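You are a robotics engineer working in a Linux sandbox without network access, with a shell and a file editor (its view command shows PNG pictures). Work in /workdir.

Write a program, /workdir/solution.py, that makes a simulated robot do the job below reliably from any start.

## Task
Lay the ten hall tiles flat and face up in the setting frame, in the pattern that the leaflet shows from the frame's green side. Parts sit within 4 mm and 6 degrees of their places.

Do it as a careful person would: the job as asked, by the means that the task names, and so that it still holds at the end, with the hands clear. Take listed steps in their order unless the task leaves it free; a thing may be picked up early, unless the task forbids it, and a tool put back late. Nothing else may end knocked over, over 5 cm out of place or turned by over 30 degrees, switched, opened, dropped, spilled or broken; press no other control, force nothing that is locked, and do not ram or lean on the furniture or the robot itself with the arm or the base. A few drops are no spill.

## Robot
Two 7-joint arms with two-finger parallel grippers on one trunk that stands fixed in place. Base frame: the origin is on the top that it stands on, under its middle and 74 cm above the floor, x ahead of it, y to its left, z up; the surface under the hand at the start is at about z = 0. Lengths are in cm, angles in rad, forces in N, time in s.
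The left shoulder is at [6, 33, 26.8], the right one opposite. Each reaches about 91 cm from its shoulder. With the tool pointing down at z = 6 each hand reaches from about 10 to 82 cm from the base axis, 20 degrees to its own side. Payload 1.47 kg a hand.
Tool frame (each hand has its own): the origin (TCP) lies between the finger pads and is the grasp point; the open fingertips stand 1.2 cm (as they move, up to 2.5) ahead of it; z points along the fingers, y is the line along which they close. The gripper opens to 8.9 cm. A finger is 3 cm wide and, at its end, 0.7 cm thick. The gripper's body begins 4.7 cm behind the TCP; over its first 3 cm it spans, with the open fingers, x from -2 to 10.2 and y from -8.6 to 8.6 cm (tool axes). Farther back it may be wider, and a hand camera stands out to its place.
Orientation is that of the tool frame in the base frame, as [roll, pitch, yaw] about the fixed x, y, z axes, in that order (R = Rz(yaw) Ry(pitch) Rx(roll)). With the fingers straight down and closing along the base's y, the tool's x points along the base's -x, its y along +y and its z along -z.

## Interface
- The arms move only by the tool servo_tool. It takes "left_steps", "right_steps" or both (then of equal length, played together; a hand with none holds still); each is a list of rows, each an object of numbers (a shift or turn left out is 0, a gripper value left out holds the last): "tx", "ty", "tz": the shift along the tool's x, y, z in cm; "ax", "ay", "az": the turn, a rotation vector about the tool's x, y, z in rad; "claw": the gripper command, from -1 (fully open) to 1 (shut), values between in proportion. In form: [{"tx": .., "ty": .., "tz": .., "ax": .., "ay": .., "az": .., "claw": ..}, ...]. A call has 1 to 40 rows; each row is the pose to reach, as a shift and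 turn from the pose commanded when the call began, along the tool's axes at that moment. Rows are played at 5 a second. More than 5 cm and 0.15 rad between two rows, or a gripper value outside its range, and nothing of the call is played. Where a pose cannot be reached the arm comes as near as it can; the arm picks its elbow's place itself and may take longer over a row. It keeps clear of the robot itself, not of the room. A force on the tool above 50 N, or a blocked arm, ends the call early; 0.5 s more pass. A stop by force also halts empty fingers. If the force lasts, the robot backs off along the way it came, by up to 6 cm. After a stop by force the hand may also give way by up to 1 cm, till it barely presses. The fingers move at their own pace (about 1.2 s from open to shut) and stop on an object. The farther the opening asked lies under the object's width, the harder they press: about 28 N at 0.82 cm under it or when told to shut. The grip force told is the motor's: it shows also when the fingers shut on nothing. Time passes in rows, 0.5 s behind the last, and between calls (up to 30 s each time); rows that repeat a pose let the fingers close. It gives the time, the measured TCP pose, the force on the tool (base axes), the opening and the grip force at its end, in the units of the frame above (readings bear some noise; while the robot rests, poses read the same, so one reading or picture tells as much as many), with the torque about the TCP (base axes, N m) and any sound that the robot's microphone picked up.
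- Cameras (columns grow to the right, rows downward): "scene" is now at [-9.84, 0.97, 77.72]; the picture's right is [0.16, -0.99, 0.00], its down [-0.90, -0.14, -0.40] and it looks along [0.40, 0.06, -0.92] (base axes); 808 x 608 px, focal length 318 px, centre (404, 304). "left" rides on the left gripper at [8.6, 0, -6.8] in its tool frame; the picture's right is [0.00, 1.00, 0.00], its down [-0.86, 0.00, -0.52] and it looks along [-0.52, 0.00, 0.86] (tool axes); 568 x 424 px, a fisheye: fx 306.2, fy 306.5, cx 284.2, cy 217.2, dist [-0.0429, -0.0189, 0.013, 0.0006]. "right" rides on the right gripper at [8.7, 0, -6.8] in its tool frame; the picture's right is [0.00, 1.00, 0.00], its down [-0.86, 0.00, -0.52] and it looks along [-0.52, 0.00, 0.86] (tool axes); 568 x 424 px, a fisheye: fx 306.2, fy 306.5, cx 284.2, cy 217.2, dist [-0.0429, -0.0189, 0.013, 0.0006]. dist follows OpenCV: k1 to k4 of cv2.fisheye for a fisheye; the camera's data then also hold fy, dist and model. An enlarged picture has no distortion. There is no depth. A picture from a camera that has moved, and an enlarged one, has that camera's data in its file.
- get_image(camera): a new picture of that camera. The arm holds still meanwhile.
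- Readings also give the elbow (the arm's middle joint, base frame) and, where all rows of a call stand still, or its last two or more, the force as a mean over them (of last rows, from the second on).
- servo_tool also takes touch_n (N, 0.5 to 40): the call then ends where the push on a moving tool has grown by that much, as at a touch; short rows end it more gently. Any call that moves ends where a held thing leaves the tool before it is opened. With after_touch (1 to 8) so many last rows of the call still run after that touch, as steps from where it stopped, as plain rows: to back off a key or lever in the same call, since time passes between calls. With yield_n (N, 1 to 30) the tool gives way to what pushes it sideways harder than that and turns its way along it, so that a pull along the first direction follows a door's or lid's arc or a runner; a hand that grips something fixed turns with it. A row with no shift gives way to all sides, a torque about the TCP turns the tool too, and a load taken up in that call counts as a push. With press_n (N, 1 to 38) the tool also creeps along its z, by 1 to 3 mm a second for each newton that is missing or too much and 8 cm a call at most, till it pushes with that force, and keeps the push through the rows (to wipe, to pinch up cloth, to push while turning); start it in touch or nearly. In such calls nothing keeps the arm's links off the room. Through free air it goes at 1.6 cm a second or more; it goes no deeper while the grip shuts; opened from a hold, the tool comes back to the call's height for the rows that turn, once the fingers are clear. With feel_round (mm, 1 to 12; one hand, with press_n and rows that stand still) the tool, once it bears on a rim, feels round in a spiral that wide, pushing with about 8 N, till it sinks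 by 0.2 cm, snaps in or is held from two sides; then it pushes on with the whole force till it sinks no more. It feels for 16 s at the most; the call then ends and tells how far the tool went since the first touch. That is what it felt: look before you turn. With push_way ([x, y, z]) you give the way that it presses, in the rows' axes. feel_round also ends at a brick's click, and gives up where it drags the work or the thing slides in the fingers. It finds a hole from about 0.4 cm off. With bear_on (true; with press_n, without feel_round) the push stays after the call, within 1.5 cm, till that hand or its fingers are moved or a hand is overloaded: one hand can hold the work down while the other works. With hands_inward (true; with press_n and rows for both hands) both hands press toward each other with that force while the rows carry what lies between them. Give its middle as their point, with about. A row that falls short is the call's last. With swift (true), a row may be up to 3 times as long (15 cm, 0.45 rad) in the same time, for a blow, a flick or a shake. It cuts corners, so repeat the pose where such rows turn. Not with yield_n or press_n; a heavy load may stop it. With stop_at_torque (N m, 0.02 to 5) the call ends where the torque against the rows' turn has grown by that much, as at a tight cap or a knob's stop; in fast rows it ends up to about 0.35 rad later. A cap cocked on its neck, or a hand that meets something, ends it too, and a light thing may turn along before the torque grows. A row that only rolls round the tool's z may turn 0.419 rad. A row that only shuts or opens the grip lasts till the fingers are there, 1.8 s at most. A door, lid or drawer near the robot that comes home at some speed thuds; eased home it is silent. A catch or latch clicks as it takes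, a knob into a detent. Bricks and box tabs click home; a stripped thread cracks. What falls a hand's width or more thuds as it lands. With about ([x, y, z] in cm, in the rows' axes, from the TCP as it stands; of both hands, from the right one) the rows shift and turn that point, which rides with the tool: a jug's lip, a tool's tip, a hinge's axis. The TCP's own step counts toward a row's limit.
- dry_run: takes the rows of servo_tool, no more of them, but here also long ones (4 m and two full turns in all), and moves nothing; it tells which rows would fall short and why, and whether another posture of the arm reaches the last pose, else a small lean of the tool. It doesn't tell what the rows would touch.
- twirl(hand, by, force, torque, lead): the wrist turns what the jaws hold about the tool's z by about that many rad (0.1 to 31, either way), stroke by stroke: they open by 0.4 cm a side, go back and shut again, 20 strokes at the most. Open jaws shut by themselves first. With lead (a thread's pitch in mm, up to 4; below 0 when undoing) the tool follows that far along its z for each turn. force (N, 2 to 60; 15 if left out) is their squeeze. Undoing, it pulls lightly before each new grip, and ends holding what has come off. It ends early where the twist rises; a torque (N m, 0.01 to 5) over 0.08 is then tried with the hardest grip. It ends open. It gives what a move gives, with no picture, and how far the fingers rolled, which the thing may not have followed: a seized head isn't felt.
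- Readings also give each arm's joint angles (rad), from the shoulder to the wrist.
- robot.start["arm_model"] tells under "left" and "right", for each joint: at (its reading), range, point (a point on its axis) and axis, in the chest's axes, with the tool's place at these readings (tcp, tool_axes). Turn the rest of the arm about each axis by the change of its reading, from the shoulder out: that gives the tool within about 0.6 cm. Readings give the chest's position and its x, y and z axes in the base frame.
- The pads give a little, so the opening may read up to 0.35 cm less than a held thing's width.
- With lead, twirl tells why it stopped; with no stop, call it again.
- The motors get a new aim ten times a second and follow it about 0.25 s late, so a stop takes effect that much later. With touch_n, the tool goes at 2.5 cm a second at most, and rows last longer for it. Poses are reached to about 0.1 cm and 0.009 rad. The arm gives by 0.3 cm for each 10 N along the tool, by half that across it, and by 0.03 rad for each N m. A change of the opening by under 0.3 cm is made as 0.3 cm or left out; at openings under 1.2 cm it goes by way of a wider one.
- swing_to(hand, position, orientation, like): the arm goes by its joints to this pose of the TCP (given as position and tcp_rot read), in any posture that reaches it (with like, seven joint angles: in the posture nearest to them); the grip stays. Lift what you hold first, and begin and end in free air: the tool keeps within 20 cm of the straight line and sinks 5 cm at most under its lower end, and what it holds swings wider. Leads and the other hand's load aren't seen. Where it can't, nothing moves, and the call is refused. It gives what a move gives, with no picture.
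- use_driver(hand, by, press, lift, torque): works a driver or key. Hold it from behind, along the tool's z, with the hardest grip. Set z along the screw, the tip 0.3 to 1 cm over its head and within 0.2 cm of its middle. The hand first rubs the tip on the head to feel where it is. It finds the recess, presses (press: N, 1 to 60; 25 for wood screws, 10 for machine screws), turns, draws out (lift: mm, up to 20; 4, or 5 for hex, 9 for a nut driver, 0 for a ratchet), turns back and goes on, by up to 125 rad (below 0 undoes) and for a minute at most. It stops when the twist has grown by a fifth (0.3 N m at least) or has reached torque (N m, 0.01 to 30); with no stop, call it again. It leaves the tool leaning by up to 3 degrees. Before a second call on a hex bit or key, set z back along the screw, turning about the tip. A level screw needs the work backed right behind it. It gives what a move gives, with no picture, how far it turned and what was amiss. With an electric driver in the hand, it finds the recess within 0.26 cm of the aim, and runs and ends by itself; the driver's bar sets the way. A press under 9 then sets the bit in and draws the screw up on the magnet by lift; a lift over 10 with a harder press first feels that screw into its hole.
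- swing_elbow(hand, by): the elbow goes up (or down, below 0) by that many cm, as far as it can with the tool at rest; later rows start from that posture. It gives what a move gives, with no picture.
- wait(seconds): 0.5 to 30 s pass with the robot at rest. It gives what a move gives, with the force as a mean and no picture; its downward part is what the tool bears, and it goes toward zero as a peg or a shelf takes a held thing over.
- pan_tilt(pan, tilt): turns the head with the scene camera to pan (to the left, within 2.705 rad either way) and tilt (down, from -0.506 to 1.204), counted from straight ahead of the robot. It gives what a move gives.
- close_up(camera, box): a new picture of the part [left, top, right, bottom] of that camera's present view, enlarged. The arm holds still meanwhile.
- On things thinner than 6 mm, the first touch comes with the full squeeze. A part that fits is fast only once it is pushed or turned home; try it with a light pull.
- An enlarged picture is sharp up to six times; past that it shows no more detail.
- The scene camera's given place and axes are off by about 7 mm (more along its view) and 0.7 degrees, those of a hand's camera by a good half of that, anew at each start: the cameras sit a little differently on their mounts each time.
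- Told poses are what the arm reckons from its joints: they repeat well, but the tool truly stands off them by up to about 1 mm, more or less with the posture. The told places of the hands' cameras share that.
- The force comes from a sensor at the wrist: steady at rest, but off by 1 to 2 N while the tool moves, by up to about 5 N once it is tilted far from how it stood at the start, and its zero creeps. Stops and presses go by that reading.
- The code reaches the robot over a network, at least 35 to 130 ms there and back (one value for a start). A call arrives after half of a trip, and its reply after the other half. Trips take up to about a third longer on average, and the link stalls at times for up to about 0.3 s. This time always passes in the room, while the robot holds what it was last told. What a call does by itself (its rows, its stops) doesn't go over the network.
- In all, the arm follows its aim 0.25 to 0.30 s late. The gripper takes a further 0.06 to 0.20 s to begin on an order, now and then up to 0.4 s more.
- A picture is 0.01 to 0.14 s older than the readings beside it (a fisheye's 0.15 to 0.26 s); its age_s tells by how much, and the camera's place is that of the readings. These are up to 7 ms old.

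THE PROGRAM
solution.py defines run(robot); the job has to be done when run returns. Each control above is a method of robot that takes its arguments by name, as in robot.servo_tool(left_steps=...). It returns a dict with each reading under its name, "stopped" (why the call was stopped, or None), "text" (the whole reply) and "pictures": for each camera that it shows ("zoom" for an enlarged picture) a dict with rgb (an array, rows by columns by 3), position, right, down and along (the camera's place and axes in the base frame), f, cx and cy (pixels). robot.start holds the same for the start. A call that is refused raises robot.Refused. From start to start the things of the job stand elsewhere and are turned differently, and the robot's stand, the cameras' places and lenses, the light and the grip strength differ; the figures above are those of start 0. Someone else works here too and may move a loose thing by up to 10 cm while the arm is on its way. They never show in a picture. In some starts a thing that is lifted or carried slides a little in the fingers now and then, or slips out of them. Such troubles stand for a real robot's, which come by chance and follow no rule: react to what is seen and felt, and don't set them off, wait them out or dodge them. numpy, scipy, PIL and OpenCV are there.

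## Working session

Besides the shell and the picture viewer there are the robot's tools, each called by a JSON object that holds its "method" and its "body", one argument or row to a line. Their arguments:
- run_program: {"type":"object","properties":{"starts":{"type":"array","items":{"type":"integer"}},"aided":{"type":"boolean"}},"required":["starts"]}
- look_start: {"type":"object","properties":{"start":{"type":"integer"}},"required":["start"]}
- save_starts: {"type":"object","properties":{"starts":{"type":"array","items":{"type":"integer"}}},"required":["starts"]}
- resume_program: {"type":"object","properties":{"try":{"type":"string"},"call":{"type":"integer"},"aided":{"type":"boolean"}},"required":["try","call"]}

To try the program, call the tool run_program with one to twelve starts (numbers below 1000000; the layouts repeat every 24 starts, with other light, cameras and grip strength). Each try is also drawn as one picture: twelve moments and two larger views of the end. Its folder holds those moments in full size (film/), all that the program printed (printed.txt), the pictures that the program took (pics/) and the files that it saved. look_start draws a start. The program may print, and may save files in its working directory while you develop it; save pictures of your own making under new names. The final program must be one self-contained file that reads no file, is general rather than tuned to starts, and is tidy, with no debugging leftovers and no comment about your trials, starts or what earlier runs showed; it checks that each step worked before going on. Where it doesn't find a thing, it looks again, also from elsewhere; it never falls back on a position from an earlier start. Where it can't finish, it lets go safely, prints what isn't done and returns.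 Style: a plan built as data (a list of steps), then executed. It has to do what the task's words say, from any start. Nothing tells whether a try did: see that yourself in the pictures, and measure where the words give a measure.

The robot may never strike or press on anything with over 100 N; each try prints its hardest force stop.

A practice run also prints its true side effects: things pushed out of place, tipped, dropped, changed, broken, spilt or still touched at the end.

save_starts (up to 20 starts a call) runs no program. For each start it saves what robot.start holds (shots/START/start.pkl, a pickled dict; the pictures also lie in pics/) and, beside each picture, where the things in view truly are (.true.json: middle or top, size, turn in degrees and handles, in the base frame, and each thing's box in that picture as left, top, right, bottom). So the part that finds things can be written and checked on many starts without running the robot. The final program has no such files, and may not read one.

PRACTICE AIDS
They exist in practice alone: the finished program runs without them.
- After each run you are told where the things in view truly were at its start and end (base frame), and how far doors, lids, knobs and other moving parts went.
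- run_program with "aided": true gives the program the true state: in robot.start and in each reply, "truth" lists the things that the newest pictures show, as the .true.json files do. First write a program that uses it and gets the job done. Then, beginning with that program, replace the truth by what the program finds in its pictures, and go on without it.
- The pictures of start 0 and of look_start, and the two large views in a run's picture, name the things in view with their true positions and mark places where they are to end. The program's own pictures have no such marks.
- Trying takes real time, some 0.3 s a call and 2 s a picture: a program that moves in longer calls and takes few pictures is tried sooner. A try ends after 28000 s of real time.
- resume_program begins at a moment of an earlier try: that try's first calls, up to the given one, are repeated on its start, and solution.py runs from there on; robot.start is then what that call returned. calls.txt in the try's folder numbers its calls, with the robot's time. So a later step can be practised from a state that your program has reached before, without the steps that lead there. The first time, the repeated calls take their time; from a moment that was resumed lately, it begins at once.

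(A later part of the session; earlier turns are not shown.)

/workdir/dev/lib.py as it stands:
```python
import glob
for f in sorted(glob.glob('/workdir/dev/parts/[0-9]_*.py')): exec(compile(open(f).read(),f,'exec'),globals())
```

```bash
cd /workdir/dev; sed -n 1,430p parts/4_job.py
```

```text
# ---------------------------------------------------------------------------- holding tiles
GRIP_DEPTH = 0.65  # how far the fingertips reach down a tile's sides
CARRY_Z = 6.6      # height of a carried tile's face
LIFT = CARRY_Z - THICK
PITCHES = (0.0, 0.3, 0.55)
LAY_OVER = 0.8     # let go at this slope, a tile that stood on its edge tips onto its back
Hold = namedtuple("Hold", "arm turn pitch along depth edge_up", defaults=[0.0, 0.0, GRIP_DEPTH, 0])
Step = namedtuple("Step", "action arguments", defaults=[()])


def width_in(kind, hold):
    return THICK if hold.edge_up else WIDTH[kind]


def grasp(kind, hold):
    """The tool's pose in the axes of the tile that it holds. Pitched, it dips one corner of the fingertips."""
    corner = np.interp(hold.pitch, PITCHES, (1.5, 0.75, 0.25))
    return (top_of(kind, hold.edge_up) @ shift(turn=(0, 0, hold.turn))
            @ shift(hold.along - corner, 0, -hold.depth - 0.3 * hold.pitch) @ DOWN
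            @ shift(turn=(0, hold.pitch, 0)) @ shift(1.5, 0, -tip_ahead(width_in(kind, hold))))


def turns_of(tile):
    return np.arange(0, 4, 2 if OUTLINE[tile.kind] is MITRED or tile.edge_up else 1) * np.pi / 2


def same_hold(kind, one, other):
    return one.arm is other.arm and one.pitch == other.pitch and (one.turn == other.turn or OUTLINE[kind] is SQUARE)


def release_pose(tile, spot):
    """The pose in which a tile is let go on the table, so that it comes to lie face up."""
    pose = pose_at(spot) @ shift(turn=(tile.edge_up * LAY_OVER, 0, 0))
    return lifted(pose, -corners_of(Tile(tile.kind, pose))[:, 2].min())


def fingertips(tool, opening, thick=0.7):
    """The corners of the two fingertips' ends."""
    return [carry(tool, raised(box(1.5, thick / 2, 0, side * (opening + thick) / 2), tip_ahead(opening)))
            for side in (1, -1)]


def lowest_tip(tool):
    """The middle of the lowest part of the shut fingertips."""
    tips = np.vstack(fingertips(tool, 0.0))
    return np.r_[tips[tips[:, 2] < tips[:, 2].min() + 0.1, :2].mean(0), tips[:, 2].min()]


def pressing_poses():
    """Tool poses that put the shut fingertips, or an edge of them, on the origin; and the cost of each."""
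    poses = [(pose_at((0, 0, yaw)) @ DOWN @ shift(z=-tip_ahead(0)), 3 * abs(np.sin(yaw))) for yaw in EIGHT_WAYS]
    for lean, way, (x, y) in itertools.product((0.3, 0.6, 0.8), np.arange(16) * np.pi / 8, ((1, 0), (0, 1), (0, -1))):
        upright = pose_at((0, 0, way)) @ DOWN @ shift(turn=(-lean * y, lean * x, 0))
        poses.append((upright @ shift(1.5 * x, 0.7 * y, -tip_ahead(0)), 20 * lean))
    return map(np.array, zip(*poses))


def path_through(*corners, step=0.3):
    """Offsets, a step apart, that lead from where the tool is through these corners."""
    corners = np.array([(0, 0), *corners], float)
    return np.vstack([np.linspace(a, b, int(np.linalg.norm(b - a) / step) + 2)[1:] for a, b in zip(corners, corners[1:])])


def name_of(slot):
    return f"{slot[1]} slot of the {slot[0]} bay"


EIGHT_WAYS = np.arange(8) * np.pi / 4
PRESSES, PRESS_COSTS = pressing_poses()
FRAME_SOLIDS = np.array([raised(box(*BOARD), BED_Z), raised(box(0.2, BAY), RAIL_Z)]
                        + [raised(box(RAILS[0], 0.9, 0, side * (RAILS[1] - 0.9)), RAIL_Z) for side in (1, -1)]
                        + [raised(box(0.9, RAILS[1], side * (RAILS[0] - 0.9)), RAIL_Z) for side in (1, -1)])


# ---------------------------------------------------------------------------- what is known
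class Work:
    """Where the things are thought to be, and what follows from that."""

    def __init__(self):
        self.room = Room()
        self.pattern = None
        self.laid = {}     # slot: the tile's spot in the frame's axes
        self.tiles = []    # tiles that lie flat on the table
        self.strays = []   # tiles that lie tilted, on edge, or on the frame but in no slot
        self.missing = []  # (kind, point): tiles that were lost near a point
        self.frame_lost = self.in_doubt = False
        self.views = []
        self.bases = []

    def on_frame(self, spot, z=LAID_Z):
        return pose_at(self.room.frame) @ pose_at(spot, z)

    def in_frame(self, pose):
        return spot_of(np.linalg.inv(pose_at(self.room.frame)) @ pose)

    def laid_tiles(self, but=None):
        return [Tile(self.pattern[slot], self.on_frame(spot)) for slot, spot in self.laid.items() if slot != but]

    def off_slot(self, tile, slot):
        """A tile's shift (frame axes) and turn from its place in a slot."""
        off = self.in_frame(tile.pose) - SLOTS[slot]
        repeats = 4 if OUTLINE[tile.kind] is SQUARE else 1
        return off[:2], wrap(repeats * off[2]) / repeats

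    def slot_under(self, tile):
        """The empty slot of its kind that a tile lies nearly in, or None."""
        for slot in SLOTS:
            off, turn = self.off_slot(tile, slot)
            if (slot not in self.laid and self.pattern[slot] == tile.kind and not tile.edge_up
                    and np.linalg.norm(off) < 1.5 and abs(turn) < 0.3):
                return slot
        return None

    def obstacles(self, tile, above=0.0):
        """The outlines of the things, other than this tile, that stand higher than `above`."""
        solids = [corners_of(other) for other in self.tiles + self.strays + self.laid_tiles() if other is not tile]
        solids += [spread(self.room.frame, solid)[0] for solid in FRAME_SOLIDS] + [leaflet_corners(self.room.leaflet)]
        return [shadow(solid) for solid in solids if solid[:, 2].max() > above]

    def open_table(self, points, margin=0.0):
        """Whether ground points lie on the table and clear of all that stands on it, tiles apart."""
        room = self.room
        free = within(room.table, points, -4 - margin)
        for spot, half in ((room.frame, BOARD), (room.leaflet, (SHEET_WIDTH / 2, SHEET_FOOT))):
            local = carry(np.linalg.inv(pose_at(spot)), raised(points, 0))[..., :2]
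            free &= np.linalg.norm(np.maximum(np.abs(local) - half, 0), axis=-1) > margin
        rounds = [(base, BASE_RADIUS) for base in self.bases] + [((0, 0), POST_RADIUS), (room.tub, TUB_RADIUS + 4)]
        for middle, radius in rounds:
            if middle is not None:
                free &= np.linalg.norm(points - middle, axis=-1) > radius + margin
        return free

    def free_spots(self, tile, near):
        """Bare places on the table with room for a tile and the fingers, the nearest first."""
        spots = lattice(np.arange(0.0, 75, 3), np.arange(-90.0, 91, 3))
        spots = spots[self.open_table(spots, 6.5)]
        for outline in self.obstacles(tile):
            spots = spots[gap(box(0.1, 0.1), outline, spots) > 6.5]
        ring = spots[:, None] + 5 * heading(EIGHT_WAYS)
        spots = spots[wood_at(self.views, raised(ring, 0)).mean(1) > 0.6]
        return spots[np.argsort(np.linalg.norm(spots - near, axis=1))]

    def forget(self, tile):
        self.tiles, self.strays = ([old for old in group if old is not tile] for group in (self.tiles, self.strays))

    def lose(self, tile):
        self.forget(tile)
        self.missing.append((tile.kind, tile.pose[:2, 3]))

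    def note(self, view, fresh=True, near=None):
        """Brings the list of tiles up to date from a view, or from the part of it that is near a point."""
        def wanted(points):
            return self.open_table(points) & (near is None or np.linalg.norm(points - near, axis=-1) < 17)

        view.hide(leaflet_corners(self.room.leaflet))
        if fresh:
            self.tiles = [tile for tile in self.tiles if not is_gone(view, tile)]
        found = [tile for tile in find_tiles(view, wanted) if self.open_table(tile.pose[:2, 3])]
        for tile in found:
            twins = [old for old in self.tiles if old not in found and old.kind == tile.kind
                     and (overlap(old, tile) or distance(old, tile) < 3)]
            if all(tile.score - tile.blur + 0.1 * fresh > old.score - old.blur for old in twins):
                self.tiles = [old for old in self.tiles if old not in twins] + [tile]
        return found

    def sight(self, view, tile):
        """The tile as a view from close by shows it now."""
        for seen in self.note(view, near=tile.pose[:2, 3]):
            if seen.kind == tile.kind and distance(seen, tile) < 2.5:
                self.tiles = [old for old in self.tiles if old is not tile and old is not seen
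                              and not (old.kind == seen.kind and overlap(old, seen))] + [seen]
                return seen
        self.forget(tile)
        if not is_gone(view, tile) and tile.score > 0.65:
            self.lose(tile)
        raise Setback(f"the {tile.kind} tile is not where it was")

    def follow_frame(self, *views):
        """Measures the frame anew; tells how far it is from where it was."""
        before = self.room.frame
        fits = [fit_frame(view, before) for view in views]
        if all(spot is None for spot in fits):
            for view in views:
                view.hide(leaflet_corners(self.room.leaflet))
            rough, score = max(map(find_frame, views), key=lambda pair: pair[1])
            fits = [fit_frame(view, rough) for view in views] if score > 0.35 else []
        changes = [np.r_[spot[:2] - before[:2], wrap(spot[2] - before[2])] for spot in fits if spot is not None]
        if not changes:
            self.frame_lost = True
            raise Setback("the frame is not where it was")
        change = np.median(changes, 0)
        self.room.frame = before + change
        moved = np.linalg.norm(change[:2]) + 10 * abs(change[2])
        self.in_doubt |= bool(self.laid) and moved > 1.5
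        return moved

    def packing_way(self, slot):
        """The direction (frame axes) that leads away from the slots of the bay that are still to be filled."""
        later = [SLOTS[other][:2] - (BAYS[slot[0]], 0) for other in SLOTS
                 if other[0] == slot[0] and other != slot and other not in self.laid]
        away = -np.sum(later + [np.zeros(2)], 0)
        return away / max(np.linalg.norm(away), 1e-6)

    def seating(self, slot):
        """Offsets from a slot: clear of the laid tiles, clear of the rails too, and where most room is left."""
        outline = spread(SLOTS[slot], OUTLINE[self.pattern[slot]])[0]
        offsets = lattice(*[np.arange(-0.9, 0.91, 0.02)] * 2)
        to_rails = (BAY - np.abs(outline - (BAYS[slot[0]], 0) + offsets[:, None])).min((1, 2))
        to_tiles = np.min([gap(outline, spread(spot, OUTLINE[self.pattern[other]])[0], offsets)
                           for other, spot in self.laid.items()] + [np.ones(len(offsets))], 0)
        length, play = np.linalg.norm(offsets, axis=1), np.minimum(to_rails, to_tiles + 0.1)
        inside = np.argmax(np.minimum(play, 0.35) - 0.05 * length)
        entry = np.argmax(np.minimum(to_tiles, 0.5) - 0.05 * np.linalg.norm(offsets - offsets[inside], axis=1))
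        rail_gap = 0.2 if (slot[0], "middle") in self.laid else 0.03
        packed = np.minimum(to_tiles - 0.03, 0) + np.minimum(to_rails - rail_gap, 0) + np.minimum(0.22 - length, 0)
        way = self.packing_way(slot)
        rest = np.argmax(10 * packed + offsets @ way - 0.3 * length) if way.any() else inside
        return offsets[entry], offsets[inside], offsets[rest]


def is_gone(view, tile):
    face = carry(tile.pose, raised(rim(0.6 * OUTLINE[tile.kind], 0.5, 0.1)[0], 0))
    return view.pixel_size(tile.pose[:3, 3]) < 0.3 and view.match("wood", face).mean() > 0.7


# ---------------------------------------------------------------------------- choosing the steps
class Planner:
    """Turns what is known into the next few steps."""

    def __init__(self, work, arms):
        self.work, self.arms = work, arms
        self.refused = []         # (arm, pose) that did not work out
        self.settled = Counter()  # slot: how often its tile has been rubbed in
        self.random = np.random.default_rng(0)

    def allowed(self, arm, pose):
        return not any(other is arm and np.linalg.norm((pose - bad)[:3, 3]) < 1.5
                       and np.abs((pose - bad)[:3, :3]).max() < 0.15 for other, bad in self.refused)

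    @staticmethod
    def effort(arm, tools):
        """For each tool pose, a cost that grows near the limits of room, reach and wrist."""
        room, own = np.min([arm.margins(poses) for poses in (tools, lifted(tools, LIFT))], 0)
        roll = np.abs([arm.posture_of(tool)[3] for tool in tools])
        cost = 8 * np.maximum(0, 5 - room) + 8 * np.maximum(0, 3 - own) + 2 * roll + 40 * np.maximum(0, roll - 2.5)
        return np.where((room > 1) & (own > 0), cost, np.inf)

    @staticmethod
    def swap_cost(arm):
        return 20 * (not arm.other.is_parked) + 15 * (not arm.calibrated)

    def holds(self, tile, pitch, along=0.0, depth=GRIP_DEPTH):
        """The holds on a tile that an arm can reach, each with its cost."""
        found = []
        for arm in self.arms:
            holds = [Hold(arm, turn, pitch, along, depth, tile.edge_up) for turn in turns_of(tile)]
            tools = np.array([tile.pose @ grasp(tile.kind, hold) for hold in holds])
            found += [(hold, cost) for hold, tool, cost in zip(holds, tools, self.effort(arm, tools))
                      if cost < np.inf and self.allowed(arm, tool)]
        return found

    def finger_play(self, tile, hold):
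        """How far each finger can stand off the tile as it comes down beside it; 0 where there is no room."""
        tool = tile.pose @ grasp(tile.kind, hold)
        for play in (1.2, 0.8, 0.5, 0.3):
            tips = fingertips(tool, width_in(tile.kind, hold) + 2 * play)
            if all(tip[:, 2].min() > 0.1 and gap(shadow(tip), outline)[0] > 0.3 * play + 0.1
                   for tip in tips for outline in self.work.obstacles(tile, tip[:, 2].min() - 0.05)):
                return play
        return 0.0

    def pickings(self, tiles, *manner):
        """The ways to pick up these tiles, as (cost, tile, hold), the cheapest first."""
        found = []
        for tile in tiles:
            for hold, cost in self.holds(tile, *manner):
                if play := self.finger_play(tile, hold):
                    cost += self.swap_cost(hold.arm) + 0.3 * np.linalg.norm(tile.pose[:2, 3] - self.work.room.frame[:2])
                    found.append((cost + 30 * (1.2 - play) + 150 * max(0, 0.75 - tile.score), tile, hold))
        return sorted(found, key=lambda option: option[0])

    def put_spot(self, tile, arm, held, near, seats=()):
        """Where a held tile can be put down, so that it can then be taken in one of the holds `seats`; or None."""
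        spots = np.array([(*spot, yaw) for spot in self.work.free_spots(tile, near)[:150] for yaw in EIGHT_WAYS])
        for part in np.array_split(spots, len(spots) // 120 + 1) if len(spots) else ():
            tools = np.array([release_pose(tile, spot) for spot in part]) @ np.linalg.inv(held)
            flat = np.array([pose_at(spot, THICK) for spot in part])
            after = [self.effort(seat.arm, flat @ grasp(tile.kind, seat)) for seat in seats] or [0]
            costs = self.effort(arm, tools) + np.min(after, 0) + 0.3 * np.linalg.norm(part[:, :2] - part[0, :2], axis=1)
            for best in np.argsort(costs):
                if costs[best] < 18 and self.allowed(arm, tools[best]):
                    return part[best]
        return None

    def press_way(self, options):
        """The best of some (cost, tile, path) for drawing a tile along by its face, as (arm, tile, press, path)."""
        ways = []
        for (cost, tile, path), arm in itertools.product(options, self.arms):
            top = tile.pose @ top_of(tile.kind, tile.edge_up)
            presses = pose_at(spot_of(top), top[2, 3]) @ PRESSES
            costs = np.maximum(self.effort(arm, presses), self.effort(arm, shift(*path[-1]) @ presses))
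            costs += cost + PRESS_COSTS + self.swap_cost(arm) / 3
            ways += [(costs[i], (arm, tile, presses[i], path)) for i in np.flatnonzero(costs < np.inf)]
        return next((way for _, way in sorted(ways, key=lambda way: way[0]) if self.allowed(way[0], way[2])), None)

    def drags(self, tile):
        """Free ways over the table to where the tile can be picked up, as (cost, tile, path)."""
        outline, obstacles = footprint(tile), self.work.obstacles(tile)
        for length, angle in itertools.product((4, 7, 10, 14, 19), np.arange(16) * np.pi / 8):
            path = path_through(length * heading(angle), step=0.5)
            corners = self.work.open_table(outline + path[:, None], 0.6)
            if (any(gap(outline, other, path).min() < min(0.8, gap(outline, other)[0] - 0.01)
                    or gap(outline, other, path[-1:])[0] < 1.5 for other in obstacles)
                    or np.any(corners < corners[0]) or not self.work.open_table(tile.pose[:2, 3] + path[-1], 3)):
                continue
            if any(cost < 12 for _, cost in self.holds(Tile(tile.kind, shift(*path[-1]) @ tile.pose), 0.0)):
                yield length + 100 * (1 - tile.score), tile, path

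    def shoves(self, tile):
        """Short ways that may free a stray tile's sides for the fingers, as (cost, tile, path)."""
        moves = np.vstack([length * heading(np.arange(16) * np.pi / 8) for length in (1.5, 3.0)])
        outline, heights = footprint(tile), corners_of(tile)[:, 2]
        room = [gap(outline, other, moves) for other in self.work.obstacles(tile, heights.max() - 1.2)]
        bumps = [gap(outline, other, moves) - min(0, gap(outline, other)[0])
                 for other in self.work.obstacles(tile, heights.min() + 0.4)]
        merit = np.minimum(np.min(room, 0), 1.5) + 2 * np.minimum(np.min(bumps, 0), 0)
        merit += self.random.normal(0, 0.3, len(moves))
        return [(-10 * merit[i], tile, path_through(moves[i])) for i in np.argsort(-merit)[:3]]

    def settling(self, tile, slot):
        """The way to rub a tile that lies nearly in its slot down into it: there, round and against its neighbours."""
        there = -self.work.off_slot(tile, slot)[0]
        rounds = [there + radius * heading(angle) for radius in (0.3, 0.55) for angle in EIGHT_WAYS]
        path = path_through(there, *rounds, there, there + 0.7 * self.work.packing_way(slot))
        return self.press_way([(0, tile, spread(self.work.room.frame * (0, 0, 1), path)[0])])

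    def stray_steps(self, tile):
        slot = self.work.slot_under(tile)
        if slot is not None and self.settled[slot] < 2 and (way := self.settling(tile, slot)):
            self.settled[slot] += 1
            return [Step("settle", (slot, *way)), Step("check_laid", (slot, way[0]))]
        for pitch, depth, along in itertools.product(PITCHES[:2], (GRIP_DEPTH, 0.4), (0, 1.2, -1.2, 2.4, -2.4)):
            for _, _, hold in self.pickings([tile], pitch, along, depth):
                held = np.linalg.inv(grasp(tile.kind, hold))
                if (spot := self.put_spot(tile, hold.arm, held, tile.pose[:2, 3])) is not None:
                    return [Step("take_stray", (tile, hold)), Step("put_down", (hold.arm, spot))]
        if way := self.press_way(self.shoves(tile)):
            return [Step("shove", way)]
        raise Stuck(f"a fallen {tile.kind} tile is out of reach")

    def mending_steps(self):
        """What has to be put right before the laying can go on."""
        work = self.work
        if work.frame_lost:
            return [Step("survey")]
        for arm in self.arms:
            if arm.load is not None:
                return [Step("put_aside", (arm,))]
        if work.missing:
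            return [Step("find_lost", work.missing[-1])]
        if work.strays:
            return self.stray_steps(max(work.strays, key=lambda tile: tile.pose[2, 3]))
        return [Step("inspect")] if work.in_doubt else []

    def laying_steps(self, slot):
        """What brings a tile into the slot, or else nearer to where it can be taken for it."""
        kind = self.work.pattern[slot]
        tiles = [tile for tile in self.work.tiles if tile.kind == kind]
        if not tiles:
            return [Step("hunt", (kind,))]
        seated = Tile(kind, self.work.on_frame(SLOTS[slot]))
        seats = next(filter(None, (self.holds(seated, pitch) for pitch in PITCHES)), [])
        direct = [(cost + seat_cost, tile, hold, seat) for pitch in {seat.pitch for seat, _ in seats}
                  for cost, tile, hold in self.pickings(tiles, pitch)
                  for seat, seat_cost in seats if same_hold(kind, hold, seat)]
        if direct:
            _, tile, hold, seat = min(direct, key=lambda option: option[0])
            return [Step("try_reach", (slot, seat)), Step("take", (tile, hold)), Step("set_in", (slot, seat)),
                    Step("check_laid", (slot, seat.arm))]
        for pitch in PITCHES if seats else ():
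            for _, tile, hold in self.pickings(tiles, pitch):
                between = (tile.pose[:2, 3] + seated.pose[:2, 3]) / 2
                held = np.linalg.inv(grasp(kind, hold))
                if (spot := self.put_spot(tile, hold.arm, held, between, [seat for seat, _ in seats])) is not None:
                    return [Step("take", (tile, hold)), Step("put_down", (hold.arm, spot))]
            if pitch == 0 and (way := self.press_way([drag for tile in tiles
                                                      for drag in itertools.islice(self.drags(tile), 10)])):
                return [Step("drag", way)]
        if self.refused:
            self.refused = []
            return [Step("survey")]
        raise Stuck(f"no {kind} tile can be brought to the {name_of(slot)}")


# ---------------------------------------------------------------------------- the steps
class Job:
    def __init__(self, robot):
        self.robot, self.readings, self.work = robot, dict(robot.start), Work()
        self.room = self.work.room
        self.arms = [Arm(robot, self.readings, name, self.room) for name in ("left", "right")]
        self.arms[0].other, self.arms[1].other = self.arms[::-1]
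        self.work.bases = [arm.base for arm in self.arms]
        self.planner = Planner(self.work, self.arms)
        self.scene_mount, self.scene_tint = np.zeros(6), None

    def perform(self, step):
        return getattr(self, step.action)(*step.arguments)

    def lay(self, slot):
        """Takes the next steps towards filling this slot and those before it; tells whether none are left."""
        order = list(SLOTS)
        due = [other for other in order[:order.index(slot) + 1] if other not in self.work.laid]
        steps = self.planner.mending_steps() or due and self.planner.laying_steps(due[0])
        for step in steps:
            self.perform(step)
        return not steps

    # ------------------------------------------------------------------------ moving
    def travel(self, arm, pose, then=(), opening=None):
        rows = arm.route(pose, then)
        if rows is None:
            self.planner.refused += [(arm, pose) for pose in (pose, *then)]
            raise Setback(f"the {arm.name} arm has no way there")
        if not arm.follow(rows, opening):
            raise Setback(f"the {arm.name} arm was stopped on its way")

    def park(self, arm):
        if not arm.is_parked:
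            self.travel(arm, arm.poses_of(arm.parked)[0])
```

```bash
cd /workdir/dev; sed -n 431,850p parts/4_job.py
```

```text
    def park_both(self):
        for arm in self.arms:
            self.park(arm)

    def call_up(self, arm):
        """Gets the other arm out of this one's way, and this one's camera ready."""
        self.park(arm.other)
        if not arm.calibrated:
            self.calibrate(arm)

    def leave_start(self):
        """Both hands go up and back, out of the way of everything, and the head turns to the table."""
        for arm in self.arms:
            start = arm.posture
            raised_up = np.array([start[0], 32, 45, start[3], 0, 0])
            if not arm.follow(arm.sweep([start, raised_up, arm.parked])):
                self.park(arm)
        self.readings.update(self.robot.pan_tilt(pan=0.0, tilt=1.1))

    def get_clear(self):
        """After a setback: notes a tile that slipped, and lifts the fingers off the work."""
        for arm in self.arms:
            if arm.load is not None and arm.opening < arm.load.width - 0.4:
                self.work.missing.append((arm.load.kind, arm.tool[:2, 3]))
                arm.load = None
            elif arm.load is None and arm.aim[2, 3] < 7:
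                arm.grip(min(arm.opening + 0.6, FULL_OPENING))
            height = 8.5 if arm.load is not None else 11.0
            if arm.aim[2, 3] < height - 0.5:
                arm.follow(arm.line(lifted(arm.aim, height - arm.aim[2, 3])))

    def give_up(self):
        """Sets down what is held, and takes the hands away as far as they will go."""
        for arm in self.arms:
            if arm.load is not None:
                arm.feel(lifted(arm.aim, -corners_of(Tile(arm.load.kind, arm.aim @ arm.load.held))[:, 2].min()))
                self.let_go(arm)
        self.get_clear()
        for arm in self.arms:
            if (rows := arm.route(arm.poses_of(arm.parked)[0])) is not None:
                arm.follow(rows)

    # ------------------------------------------------------------------------ looking
    def scene(self, points=None):
        """The head camera's view, or a close-up of these points."""
        view = View(self.robot.get_image(camera="scene")["pictures"]["scene"], self.scene_tint, self.scene_mount)
        self.scene_tint = view.tint
        if points is None:
            return view
        pixels = np.clip(view.pixels(points), 0, np.array(view.seen.shape[::-1]) - 1)
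        part = [int(value) for value in (*pixels.min(0), *pixels.max(0))]
        return View(self.robot.close_up(camera="scene", box=part)["pictures"]["zoom"], view.tint, self.scene_mount)

    def survey(self):
        """From the parked arms and the head: finds the leaflet, the table, the tub, the frame and the tiles."""
        room, work = self.room, self.work
        for arm in self.arms:
            if arm.load is not None:
                self.put_aside(arm)
        self.park_both()
        work.views = views = [self.scene(), *(arm.look() for arm in self.arms)]
        leaflet = next((spot for spot in map(find_leaflet, views) if spot is not None), None)
        if leaflet is None:
            raise Setback("the leaflet is not in sight")
        for view in views:
            view.hide(leaflet_corners(leaflet))
        room.leaflet, room.table = leaflet, find_table(views, leaflet)
        room.tub = next((spot for spot in (find_tub(view, room.table) for view in views) if spot is not None), None)
        frame, score = max(map(find_frame, views), key=lambda pair: pair[1])
        if score < 0.55:
            raise Setback("the frame is not in sight")
        room.frame, work.frame_lost, work.tiles = frame, False, []
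        for view in views:
            work.note(view, fresh=False)

    def read_leaflet(self):
        around = spread(self.room.leaflet, on_sheet(box(9, 6.5, *PANEL_MIDDLE)))[0]
        self.work.pattern = read_pattern(self.scene(around), self.room.leaflet)
        if self.work.pattern is None:
            self.survey()
            raise Setback("the leaflet's pattern is unclear")

    def look_from(self, arm, point, roll, height, opening):
        """A view of a ground point from as nearly above it as the hand can get at this roll; or None."""
        out = point - arm.base
        wanted = out - 2.5 * heading(np.arctan2(out[1], out[0]) + roll)
        spots = wanted + lattice(*[np.arange(-12.0, 13, 3)] * 2)
        spots = spots[np.argsort(np.linalg.norm(spots - wanted, axis=1))]
        poses = arm.poses_of([(np.arctan2(y, x), np.hypot(x, y), height, roll, 0, 0) for x, y in spots])
        room, own = arm.margins(poses)
        for pose in poses[(room > 4) & (own > 1.5)][:3]:
            if (rows := arm.route(pose)) is not None and arm.follow(rows, opening):
                return arm.look()
        return None

    def nearest_arm(self, point):
        return min(self.arms, key=lambda arm: max(0, abs(np.linalg.norm(point - arm.base) - 42) - 15)
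                   + 0.01 * np.linalg.norm(point - arm.base) + Planner.swap_cost(arm) / 8)

    def look_round(self, point):
        """Views of a ground point from three sides."""
        arm = self.nearest_arm(point)
        self.call_up(arm)
        rolls = np.copysign(2.0, arm.posture[3]) * np.array([1, 0, -1])
        views = [view for roll in rolls if (view := self.look_from(arm, point, roll, 13, FULL_OPENING)) is not None]
        if len(views) < 2:
            raise Setback(f"the {arm.name} hand cannot get a look at the place")
        for view in views:
            view.hide(leaflet_corners(self.room.leaflet))
        return views

    def calibrate(self, arm):
        """Finds how the hand's camera sits, from views of the frame with the hand turned all round."""
        self.park(arm.other)
        shots = ((-5, 0, 15), (5, -2.3, 11), (-5, -0.8, 11), (5, 0.8, 13), (-5, 2.3, 11))
        views = [self.look_from(arm, self.work.on_frame((x, 0, 0))[:2, 3], roll, z, 3.0) for x, roll, z in shots]
        views = [view for view in views if view is not None]
        if len(views) >= 3:
            mount, frame, share = fit_mount(views, self.room.frame, (2, 2, 0.1))
            if share > 0.55:
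                arm.mount, arm.calibrated, self.room.frame = mount, True, frame
                return
        self.survey()
        raise Setback(f"the {arm.name} hand's views of the frame disagree")

    def align_cameras(self):
        """Calibrates the hand nearest to the frame, then the head camera by the frame as that hand saw it."""
        self.calibrate(self.nearest_arm(self.room.frame[:2]))
        self.park_both()
        mount, _, share = fit_mount([self.scene()], self.room.frame, (0.05, 0.05, 0.003))
        if share > 0.5 and np.all(np.abs(mount) < 4 * MOUNT_LEEWAY):
            self.scene_mount = mount
        self.survey()

    def hunt(self, kind):
        """Looks for a tile: again from the parked arms, then round each arm's base, then on the frame."""
        work = self.work
        self.survey()
        for arm, bearing in itertools.product(self.arms, (0.4, -1.1, 1.2, -0.4)):
            if not any(tile.kind == kind for tile in work.tiles):
                self.park(arm.other)
                view = self.look_from(arm, arm.base + 28 * heading(bearing * arm.side), 0, 28, FULL_OPENING)
                if view is not None:
                    work.note(view)
        for middle in BAYS.values():
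            if not any(tile.kind == kind for tile in work.tiles + work.strays):
                self.find_near(kind, work.on_frame((middle, 0, 0))[:2, 3])
        if not any(tile.kind == kind for tile in work.tiles + work.strays):
            raise Stuck(f"no {kind} tile is to be found")

    def find_near(self, kind, point):
        """Looks for a tile that may lie in any way near a point, and notes how it lies."""
        work = self.work
        for _ in range(2):
            views = self.look_round(point)
            if np.linalg.norm(point - self.room.frame[:2]) < 12:
                work.follow_frame(*views)
            tile = find_stray(views, kind, work.laid_tiles() + work.tiles + work.strays, point)
            if tile is None:
                return
            point, before = tile.pose[:2, 3], point
            if np.linalg.norm(point - before) < 4.5:
                break
        if abs(tile.pose[2, 3] - THICK) < 0.35 and tile.pose[2, 2] > 0.98:
            work.tiles.append(Tile(kind, pose_at(spot_of(tile.pose), THICK), tile.score, 0.2))
        else:
            work.strays.append(tile)
            work.in_doubt |= bool(work.laid) and not work.open_table(point)

    def find_lost(self, kind, point):
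        self.work.missing.pop()
        self.find_near(kind, point)

    def inspect(self):
        """Looks the laid tiles over; one that is not in its place no longer counts as laid."""
        work, amiss = self.work, {}
        for bay, middle in BAYS.items():
            slots = [slot for slot in work.laid if slot[0] == bay]
            if slots:
                views = self.look_round(work.on_frame((middle, 0, 0))[:2, 3])
                work.follow_frame(*views)
            for slot in slots:
                tile = refit_laid(views, Tile(work.pattern[slot], work.on_frame(work.laid[slot])), work.laid_tiles(slot))
                off, turn = work.off_slot(tile, slot)
                print(slot, "insp", round(tile.score, 2), off.round(2), round(turn, 3), (work.laid[slot] - SLOTS[slot])[:2].round(2))  # DEV
                if tile.score < 0.3 or np.linalg.norm(off) > 0.5 or abs(turn) > 0.1:
                    amiss[slot] = tile
        for slot, tile in amiss.items():
            print(f"The tile of the {name_of(slot)} is not in its place.")
            del work.laid[slot]
            work.lose(tile)
        work.in_doubt = bool(amiss)

    # ------------------------------------------------------------------------ handling tiles
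    def try_reach(self, slot, seat):
        self.call_up(seat.arm)
        tool = self.work.on_frame(SLOTS[slot]) @ grasp(self.work.pattern[slot], seat)
        if seat.arm.route(lifted(tool, CARRY_Z - LAID_Z), [tool]) is None:
            self.planner.refused.append((seat.arm, tool))
            raise Setback(f"the {seat.arm.name} arm does not reach the {name_of(slot)} that way")

    def close_on(self, tile, hold, play):
        """Brings the fingers down beside a tile and shuts them on it."""
        arm, width = hold.arm, width_in(tile.kind, hold)
        tool = tile.pose @ grasp(tile.kind, hold)
        arm.move(tool @ shift(z=-1.8), width + 2 * play)
        if not arm.feel(tool, step=0.25) and arm.tool[2, 3] > tool[2, 3] + hold.depth - 0.3:
            self.work.lose(tile)
            raise Setback(f"the fingers met something beside the {tile.kind} tile")
        arm.grip(width - 1.0)
        if abs(arm.opening - width) > 0.3:
            self.work.lose(tile)
            raise Setback(f"the grip on the {tile.kind} tile failed")
        self.work.forget(tile)
        return Load(tile, np.linalg.inv(arm.tool) @ shift(*(arm.tool - tool)[:2, 3]) @ tile.pose, width)

    def lift(self, arm, load):
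        arm.load = load
        bottom = corners_of(Tile(load.kind, arm.aim @ load.held))[:, 2].min()
        arm.move(lifted(arm.aim, LIFT - bottom))
        self.check_load(arm)

    def take(self, tile, hold):
        arm, kind = hold.arm, tile.kind
        self.call_up(arm)
        tool = tile.pose @ grasp(kind, hold)
        self.travel(arm, lifted(tool, LIFT), [tool], WIDTH[kind] + 2.4)
        seen = self.work.sight(arm.look(), tile)
        turned = wrap(spot_of(seen.pose)[2] - spot_of(tile.pose)[2])
        if OUTLINE[kind] is SQUARE:
            quarters = round(turned / (np.pi / 2)) * np.pi / 2
            seen.pose, turned = seen.pose @ shift(turn=(0, 0, -quarters)), turned - quarters
        play = self.planner.finger_play(seen, hold)
        if abs(turned) > 0.3 or not play or not arm.suits([seen.pose @ grasp(kind, hold)])[0]:
            raise Setback(f"the {kind} tile lies otherwise than it seemed")
        load = self.close_on(seen, hold, play)
        if not load.learn(arm.look(), arm.tool):
            self.work.lose(seen)
            raise Setback(f"the {kind} tile does not sit in the fingers as it should")
        self.lift(arm, load)

    def take_stray(self, tile, hold):
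        arm, play = hold.arm, self.planner.finger_play(tile, hold)
        self.call_up(arm)
        tool = tile.pose @ grasp(tile.kind, hold)
        self.travel(arm, tool @ shift(z=-LIFT), [tool], width_in(tile.kind, hold) + 2 * play)
        self.lift(arm, self.close_on(tile, hold, play))

    @staticmethod
    def check_load(arm):
        if arm.opening < arm.load.width - 0.4:
            raise Setback(f"the {arm.load.kind} tile slipped out of the fingers")

    @staticmethod
    def let_go(arm):
        arm.grip(arm.load.width + 0.7)
        arm.load = None

    def put_down(self, arm, spot):
        """Sets the held tile down on the table."""
        load = arm.load
        tool = release_pose(load, spot) @ np.linalg.inv(load.held)
        self.travel(arm, lifted(tool, LIFT), [tool])
        arm.move(lifted(tool, 2.6))
        arm.feel(lifted(tool, -0.2), step=0.25)
        self.check_load(arm)
        if arm.tool[2, 3] > tool[2, 3] + 1.1:
            self.planner.refused.append((arm, tool))
            raise Setback(f"something lies where the {load.kind} tile was to be put")
        self.let_go(arm)
        self.work.tiles.append(Tile(load.kind, pose_at(spot, THICK), 0.8, 0.3))
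        arm.move(arm.aim @ shift(z=-2.5), step=0.7)
        arm.move(lifted(arm.aim, 3.0))

    def put_aside(self, arm):
        load = arm.load
        spot = self.planner.put_spot(load, arm, load.held, load.origin)
        if spot is None:
            raise Stuck(f"there is no place to put the {load.kind} tile down")
        self.put_down(arm, spot)

    def press_along(self, arm, tile, press, path):
        """From above a tile: puts the shut fingertips on it and draws it along; tells how far they went."""
        arm.move(lifted(press, 1.8), 0.0)
        arm.grip(0.0)
        if arm.feel(lifted(press, -0.6), step=0.2) or arm.tool[2, 3] > press[2, 3] + 1.2:
            self.work.lose(tile)
            raise Setback(f"the fingertips did not find the {tile.kind} tile's face")
        self.work.forget(tile)
        start = arm.tool[:2, 3]
        arm.rub(path)
        went = arm.tool[:2, 3] - start
        arm.follow(arm.line(lifted(arm.aim, 4.0)))
        return went

    def hover_over(self, arm, press, path, opening):
        self.call_up(arm)
        self.travel(arm, lifted(press, 4.5), [press, shift(*path[-1]) @ press], opening)

    def drag(self, arm, tile, press, path):
        self.hover_over(arm, press, path, 4.0)
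        view = arm.look()
        if view.sample(view.seen, corners_of(tile)).mean() > 0.7 or is_gone(view, tile):
            seen = self.work.sight(view, tile)
            press, tile = shift(*(seen.pose - tile.pose)[:2, 3]) @ press, seen
        went = self.press_along(arm, tile, press, path)
        self.work.tiles.append(Tile(tile.kind, shift(*went) @ tile.pose, tile.score, 0.3))

    def shove(self, arm, tile, press, path):
        self.hover_over(arm, press, path, 0.0)
        self.work.lose(Tile(tile.kind, shift(*self.press_along(arm, tile, press, path)) @ tile.pose))

    def settle(self, slot, arm, tile, press, path):
        self.hover_over(arm, press, path, 0.0)
        self.press_along(arm, tile, press, path)
        self.work.laid[slot] = SLOTS[slot] + (*0.15 * self.work.packing_way(slot), 0)

    def seat_tool(self, arm, slot, turn, offset, bottom):
        """The tool's pose over a slot: the tile's underside at `bottom`, or as near as the fingertips allow."""
        pose = self.work.on_frame(SLOTS[slot] + (*offset, turn), bottom + THICK)
        tool = pose @ np.linalg.inv(arm.load.held)
        tips = fingertips(tool, arm.load.width, 1.3)
        beside = any(gap(shadow(tip), footprint(tile))[0] < 0.1 for tip in tips for tile in self.work.laid_tiles())
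        return lifted(tool, max(0.0, (LAID_Z if beside else RAIL_Z) + 0.13 - np.vstack(tips)[:, 2].min()))

    def enter(self, arm, slot, turn, offset):
        """Lowers the held tile between the laid ones, to just over the rails; tells whether it got there."""
        for _ in range(3):
            hover = self.seat_tool(arm, slot, turn, offset, LIFT)
            if np.abs(hover - arm.aim)[:2].max() > 0.3:
                self.travel(arm, hover, [lifted(hover, BED_Z - LIFT)])
            view = arm.look()
            self.check_load(arm)
            arm.load.track(view, arm.tool)
            view.hide(corners_of(Tile(arm.load.kind, arm.tool @ arm.load.held)))
            if self.work.follow_frame(view) < 0.7:
                break
        else:
            raise Setback("the frame does not keep still")
        arm.move(self.seat_tool(arm, slot, turn, offset, LAID_Z + 1.0))
        tool = self.seat_tool(arm, slot, turn, offset, RAIL_Z + 0.25)
        if arm.feel(tool, 3.0, 0.15) or arm.tool[2, 3] < tool[2, 3] + 0.3:
            return True
        self.check_load(arm)
        arm.move(lifted(arm.aim, hover[2, 3] - arm.aim[2, 3]))
        return False

    def set_in(self, slot, seat):
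        """Lowers the held tile in with room all round, eases it against its neighbours and lets go."""
        arm, work = seat.arm, self.work
        turn = round(wrap(spot_of(np.linalg.inv(grasp(arm.load.kind, seat) @ arm.load.held))[2]) / (np.pi / 2)) * np.pi / 2
        entry, inside, rest = work.seating(slot)
        if not any(self.enter(arm, slot, turn, entry + aside * heading(SLOTS[slot][2])) for aside in (0, 0, 0.3, -0.3)):
            work.in_doubt = True
            raise Setback(f"the tile does not go into the {name_of(slot)}")
        for offset, bottom in ((inside, RAIL_Z + 0.25), (inside, BED_Z + 0.08), (rest, BED_Z + 0.08)):
            goal = self.seat_tool(arm, slot, turn, offset, bottom)
            if np.abs(goal - arm.aim).max() > 0.1:
                arm.feel(goal, 3.0, 0.12)
                self.check_load(arm)
        for _ in range(3):
            error = (goal - arm.tool)[:3, 3] * (1, 1, 0)
            if np.abs(error).max() < 0.06 or not arm.feel(shift(*np.clip(0.7 * error, -0.1, 0.1)) @ arm.aim, 3.0):
                break
        self.check_load(arm)
        work.laid[slot] = work.in_frame(arm.tool @ arm.load.held) - (0, 0, turn)
        self.planner.settled[slot] = 0
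        self.let_go(arm)
        arm.follow(arm.line(lifted(arm.aim, 2.0)))

    def check_laid(self, slot, arm):
        """Pats the tile with the shut fingertips: it lies flat if they meet it at the right height."""
        work = self.work
        tile = Tile(work.pattern[slot], work.on_frame(work.laid[slot]))
        touch = shift(*tile.pose[:3, 3] - lowest_tip(arm.aim)) @ arm.aim
        arm.follow([lifted(touch, 2.0)] * 2, 0.0)
        arm.grip(0.0)
        touched = not arm.feel(lifted(touch, -0.4), step=0.15)
        height = lowest_tip(arm.tool)[2] + 0.03 * arm.force[2]
        print(slot, "pat", touched, round(height - LAID_Z, 2))  # DEV
        if not touched or abs(height - LAID_Z) > 0.3:
            del work.laid[slot]
            work.lose(tile)
            raise Setback(f"the tile does not lie flat in the {name_of(slot)}")
        arm.move(lifted(touch, 2.6))


# ---------------------------------------------------------------------------- the plan
TRIES = 30
PLAN = [Step("leave_start"), Step("survey"), Step("read_leaflet"), Step("align_cameras"),
        *(Step("lay", (slot,)) for slot in SLOTS),
        Step("inspect"), Step("lay", (list(SLOTS)[-1],)), Step("park_both")]


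def carry_out(job, step):
    """Repeats a step of the plan until it is done."""
    for _ in range(TRIES):
        try:
            if job.perform(step) is not False:
                return
        except (Setback, job.robot.Refused) as setback:
            print("Trying again:", setback)
            job.get_clear()
    raise Stuck(f"the step '{step.action}' keeps failing")


def run(robot):
    job = Job(robot)
    try:
        for step in PLAN:
            carry_out(job, step)
        print("All ten tiles are laid.")
    except Stuck as reason:
        print(f"Stopped: {reason}.")
        job.give_up()
        print("Not laid:", ", ".join(name_of(slot) for slot in SLOTS if slot not in job.work.laid) or "none")
```

```bash
cd /workdir/dev; cat util.py; cat show.py; cat pics.py; ls; ls ../runs | tail -5; cat t20.py | head -30
```

```text
from lib import *
from show import load
def pic_of(l):
    p=dict(l['pic']); p['rgb']=cv2.imdecode(p['rgb'],1); return p
def view_of(l,hide=True):
    v=View(pic_of(l),l['tint'],l['mount'])
    if hide and l['tool'] is not None: v.hide_gripper(l['tool'],l['opening'])
    return v
def at(L,n): return [l for l in L if l['t']=='pic' and l['n']==n][0]
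def canvas(v,k=2): return cv2.resize(np.clip(v.rgb*(0.6+0.4*v.seen[...,None]),0,255).astype(np.uint8)[...,::-1],None,fx=k,fy=k,interpolation=cv2.INTER_CUBIC)
def dots(im,px,c,k=2,r=1):
    for p in px:
        if np.all(np.abs(p)<3000): cv2.circle(im,tuple(int(round(x)) for x in (p+0.5)*k-0.5),r,c,-1)
import pickle,sys,glob,numpy as np
def load(tag):
    a,b=tag.split('/'); return pickle.load(open(f'/workdir/runs/{int(a):03d}_start{b}/log.pkl','rb'))
if __name__=='__main__':
    L=load(sys.argv[1]); lo,hi=(map(int,sys.argv[2].split('-')) if len(sys.argv)>2 else (0,1e9)); moves=len(sys.argv)>3
    for l in L:
        if not lo<=l['n']<=hi: continue
        if l['t']=='step' and (moves or not l['ctx'][-1].startswith(('park','try_reach','check_laid','get_clear'))): print(l['n'],l['ctx'][-1])
        if l['t'] in('err','dry') or l['t']=='say' and not l['text'].startswith('Trying') and (moves or ' pat ' not in l['text'] and ' insp ' not in l['text']): print(l['n'],'  ',l['t'],l['text'][:170].replace('\n',' '))
        if l['t']=='move' and (moves or l['r']['stopped'] and not l['ctx'][-1].startswith('check_laid')):
            r=l['r'];a=l['arm']; print(l['n'],'   mv',a[0],l['rows'],r[a+'_position'],'F',r[a+'_contact_force'],'w',r[a+'_width'],(r['stopped'] or '').split('):')[-1][:32])
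        if l['t']=='pic' and moves: print(l['n'],'   pic',l['cam'])
# usage: pics.py 12/1:286 12/0:427 ...  -> /tmp/a.png with held tile (green) and laid tiles (yellow) drawn
from util import *
import sys
ims=[]; cache={}
plain='-p' in sys.argv
for a in [a for a in sys.argv[1:] if a[0]!='-']:
    tag,n=a.split(':'); L=cache.get(tag) or cache.setdefault(tag,load(tag)); l=[l for l in L if l['t']=='pic' and l['n']>=int(n)][0]; v=view_of(l); v.seen[:]=1; k=1.6; im=canvas(v,k)
    pat=L[-1]['pattern']
    if l['load'] and not plain:
        dots(im,v.pixels(carry(l['tool']@l['held'],raised(rim(OUTLINE[l['load']],0.3,0)[0],0))),(0,255,0),k)
    for slot,spot in l['laid'].items() if not plain else ():
        dots(im,v.pixels(carry(pose_at(l['frame'])@pose_at(spot,LAID_Z),raised(rim(OUTLINE[pat[slot]],0.4,0)[0],0))),(0,255,255),k)
    cv2.putText(im,tag+':%d'%l['n'],(10,30),0,1,(255,255,255),2); ims.append(cv2.resize(im,(908,678) if len(sys.argv)<7 else (680,508)))
w=2 if len(sys.argv)<7 else 3
while len(ims)%w and len(ims)>1: ims.append(ims[0]*0)
cv2.imwrite('/tmp/a.png',np.vstack([np.hstack(ims[i:i+w]) for i in range(0,len(ims),w)]))
base.py
build.sh
data.py
errs.py
exp1.py
geo.py
grid0.png
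grid1.png
grid2.png
grid3.png
harness.py
held12.pkl
layouts.py
lib.py
motion0.py
parts
parts_v1
pics.py
show.py
survey.py
t1.py
t10.py
t11.py
t12.py
t13.py
t14.py
t15.py
t16.py
t17.py
t18.py
t19.py
t2.py
t20.py
t21.py
t22.py
t23.py
t3.py
t4.py
t5.py
t6.py
t7.py
t8.py
t9.py
truth.py
util.py
v.png
v2.png
016_start22
016_start23
016_start3
016_start9
017_start0
from util import *
def tones(v):
    red, green, blue = cv2.split(np.log(cv2.GaussianBlur(v.rgb, (0, 0), 0.7) + 4))
    warm, yellow = red-green-v.tint[0], green-blue-v.tint[1]
    w=np.hypot(warm,yellow); light=green-np.percentile(green[w<=max(0.06,w.min())],60)
    return np.dstack([light,warm,yellow,-warm-yellow,warm-yellow]).astype(np.float32)
if __name__=='__main__':
  for tag,n,pts in (('15/15',368,[(480,275),(600,380),(640,340),(250,150)]),('15/15',376,[(460,190)]),('16/23',285,[(570,150),(450,290),(450,240)]),('16/23',353,[(480,300),(480,85),(480,160)]),('16/21',168,[(390,240)])):
    L=load(tag); v=view_of(at(L,n)); T=tones(v)
    for p in pts: x,y=int(p[0]/1.6),int(p[1]/1.6); print(tag,n,p,T[y-2:y+3,x-2:x+3].mean((0,1)).round(2))
  L=load('16/17'); v=view_of(at(L,150)); T=tones(v)
  for y in range(220,305,10): print(y,T[y,275].round(2),v.colour['cream'][y,275].round(2),'  wood',T[y,250].round(2))
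```

```bash
cd /workdir/dev; cp -r parts parts_v2; cat t22.py; cat t23.py; cat errs.py; python3 errs.py 16 | cut -c1-170 | head -70
```

```text
# survey against truth (last survey before the first take)
from util import *
import glob,sys
from multiprocessing import Pool
def one(d):
    r,s=d.split('/')[-1].split('_start'); L=load(f'{int(r)}/{s}')
    first=[i for i,l in enumerate(L) if l['t']=='step' and l['ctx'][-1].startswith(('take','drag','try_reach'))][0]
    pics=[l for l in L[:first] if l['t']=='pic']; truth={}
    for l in pics:
        for t in l['truth'] or []:
            if 'tile' in t['name'].split()[-1:]: truth[tuple(t['centre'])]=t
    views=[view_of(l) for l in pics[-3:]]
    w=Work(); w.bases=[np.array([6,33.]),np.array([6,-33.])]; room=w.room; w.views=views
    leaflet=next(x for x in map(find_leaflet,views) if x is not None)
    for v in views: v.hide(leaflet_corners(leaflet))
    room.leaflet,room.table=leaflet,find_table(views,leaflet)
    room.tub=next((x for x in (find_tub(v,room.table) for v in views) if x is not None),None)
    room.frame,_=max(map(find_frame,views),key=lambda p:p[1])
    for v in views: w.note(v,fresh=False)
    out=[]; used=set()
    for t in truth.values():
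        c=[x for x in w.tiles if t['name'].startswith(x.kind) and np.linalg.norm(x.pose[:2,3]-t['centre'][:2])<3]
        if not c: out.append('MISS %s %s'%(t['name'][:5],t['centre'][:2])); continue
        x=c[0]; used.add(x); per=360 if OUTLINE[x.kind] is MITRED else 90; dy=(np.degrees(spot_of(x.pose)[2])-t['yaw']+per/2)%per-per/2; e=np.linalg.norm(x.pose[:2,3]-t['centre'][:2])
        if e>1.3 or abs(dy)>12 or x.score<0.72: out.append('off %s %.1f %d s%.2f %s'%(x.kind,e,dy,x.score,t['centre'][:2]))
    out+=['FALSE %s %s %.2f'%(x.kind,x.pose[:2,3].round(),x.score) for x in w.tiles if x not in used and x.score>0.62]
    return f'{r}/{s} '+'; '.join(out) if out else ''
if __name__=='__main__':
    print('\n'.join(x for x in Pool(2).map(one,sorted(glob.glob('/workdir/runs/%s_start*'%(sys.argv[1] if len(sys.argv)>1 else '01[256]')))) if x))
from util import *
import glob,sys
want=dict(zip(SLOTS,'black black red cream cream cream cream blue black black'.split())); E={s:[] for s in SLOTS}; P={s:[] for s in SLOTS}
for d in sorted(glob.glob('/workdir/runs/%s_start*'%sys.argv[1])):
    r,s=d.split('/')[-1].split('_start'); L=load(f'{int(r)}/{s}')
    if len(L[-1]['laid'])<10: continue
    truth={}
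    for l in [l for l in L if l['t']=='pic'][-6:]:
        for t in l['truth'] or []: truth[tuple(t['centre'])]=t
    f=[t for t in truth.values() if 'frame' in t['name']]
    if not f: continue
    f=f[0]; F=np.linalg.inv(pose_at((*f['centre'][:2],L[-1]['frame'][2])))
    for slot,spot in SLOTS.items():
        E[slot].append(min([carry(F,np.array(t['centre']))[:2]-spot[:2] for t in truth.values() if t['name'].startswith(want[slot])],key=np.linalg.norm)); P[slot].append(L[-1]['laid'][slot][:2]-spot[:2])
for s in SLOTS:
    e=np.array(E[s]); print(s,'believed',np.mean(P[s],0).round(2),'true',e.mean(0).round(2),'sd',e.std(0).round(2),'max %.2f'%np.linalg.norm(e,axis=1).max())
import sys,glob,collections,re
from show import load
run=sys.argv[1]
for d in sorted(glob.glob(f'/workdir/runs/{int(run):03d}_start*'),key=lambda d:int(d.split('start')[1])):
    s=d.split('start')[1]
    if len(sys.argv)>2 and s not in sys.argv[2:]: continue
    try: L=load(f'{run}/{s}')
    except Exception as e: print(s,'no log'); continue
    c=collections.OrderedDict()
    for l in L:
        if l['t']=='err': c.setdefault(l['ctx'][-1].split()[0]+': '+re.sub('(left|right|black|cream|red|blue) ','',l['text'])[4:48],[]).append(l['n'])
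    print(s,'|',' | '.join(f'{k} {v[:4]}{"x%d"%len(v) if len(v)>4 else ""}' for k,v in c.items()))
3 | set_in: frame is not where it was [333, 362, 391, 420]x15
9 | set_in: frame is not where it was [253, 282, 311, 419]
11 | take: arm has no way there [192] | set_in: arm was stopped on its way [309, 347] | take: arm fell short of its aim [396]
12 | set_in: arm was stopped on its way [102, 240, 445] | take: arm fell short of its aim [138] | take: arm has no way there [305, 310]
16 | take: arm has no way there [193, 199] | set_in: arm was stopped on its way [348]
17 | take: arm fell short of its aim [49, 162] | take: arm has no way there [144] | take: tile lies otherwise than it seemed [150, 206]
18 | take: fingers met something beside the tile [202] | set_in: arm has no way there [231] | try_reach: arm does not reach the far slot of the bay t [274] | set_in: fram
19 | take: tile is not where it was [43] | take: fingers met something beside the tile [212] | take_stray: grip on the tile failed [233] | drag: arm has no way there [279
20 | take: grip on the tile failed [46] | take: arm fell short of its aim [157] | take: tile lies otherwise than it seemed [379]
21 | take: arm fell short of its aim [49, 365] | set_in: arm was stopped on its way [127] | set_in: tile slipped out of the fingers [155] | take_stray: fingers met someth
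22 | set_in: arm was stopped on its way [130] | take: tile is not where it was [289]
23 | set_in: arm was stopped on its way [233, 259] | put_down: arm was stopped on its way [280] | take: tile is not where it was [353, 370, 387, 404]x11
```

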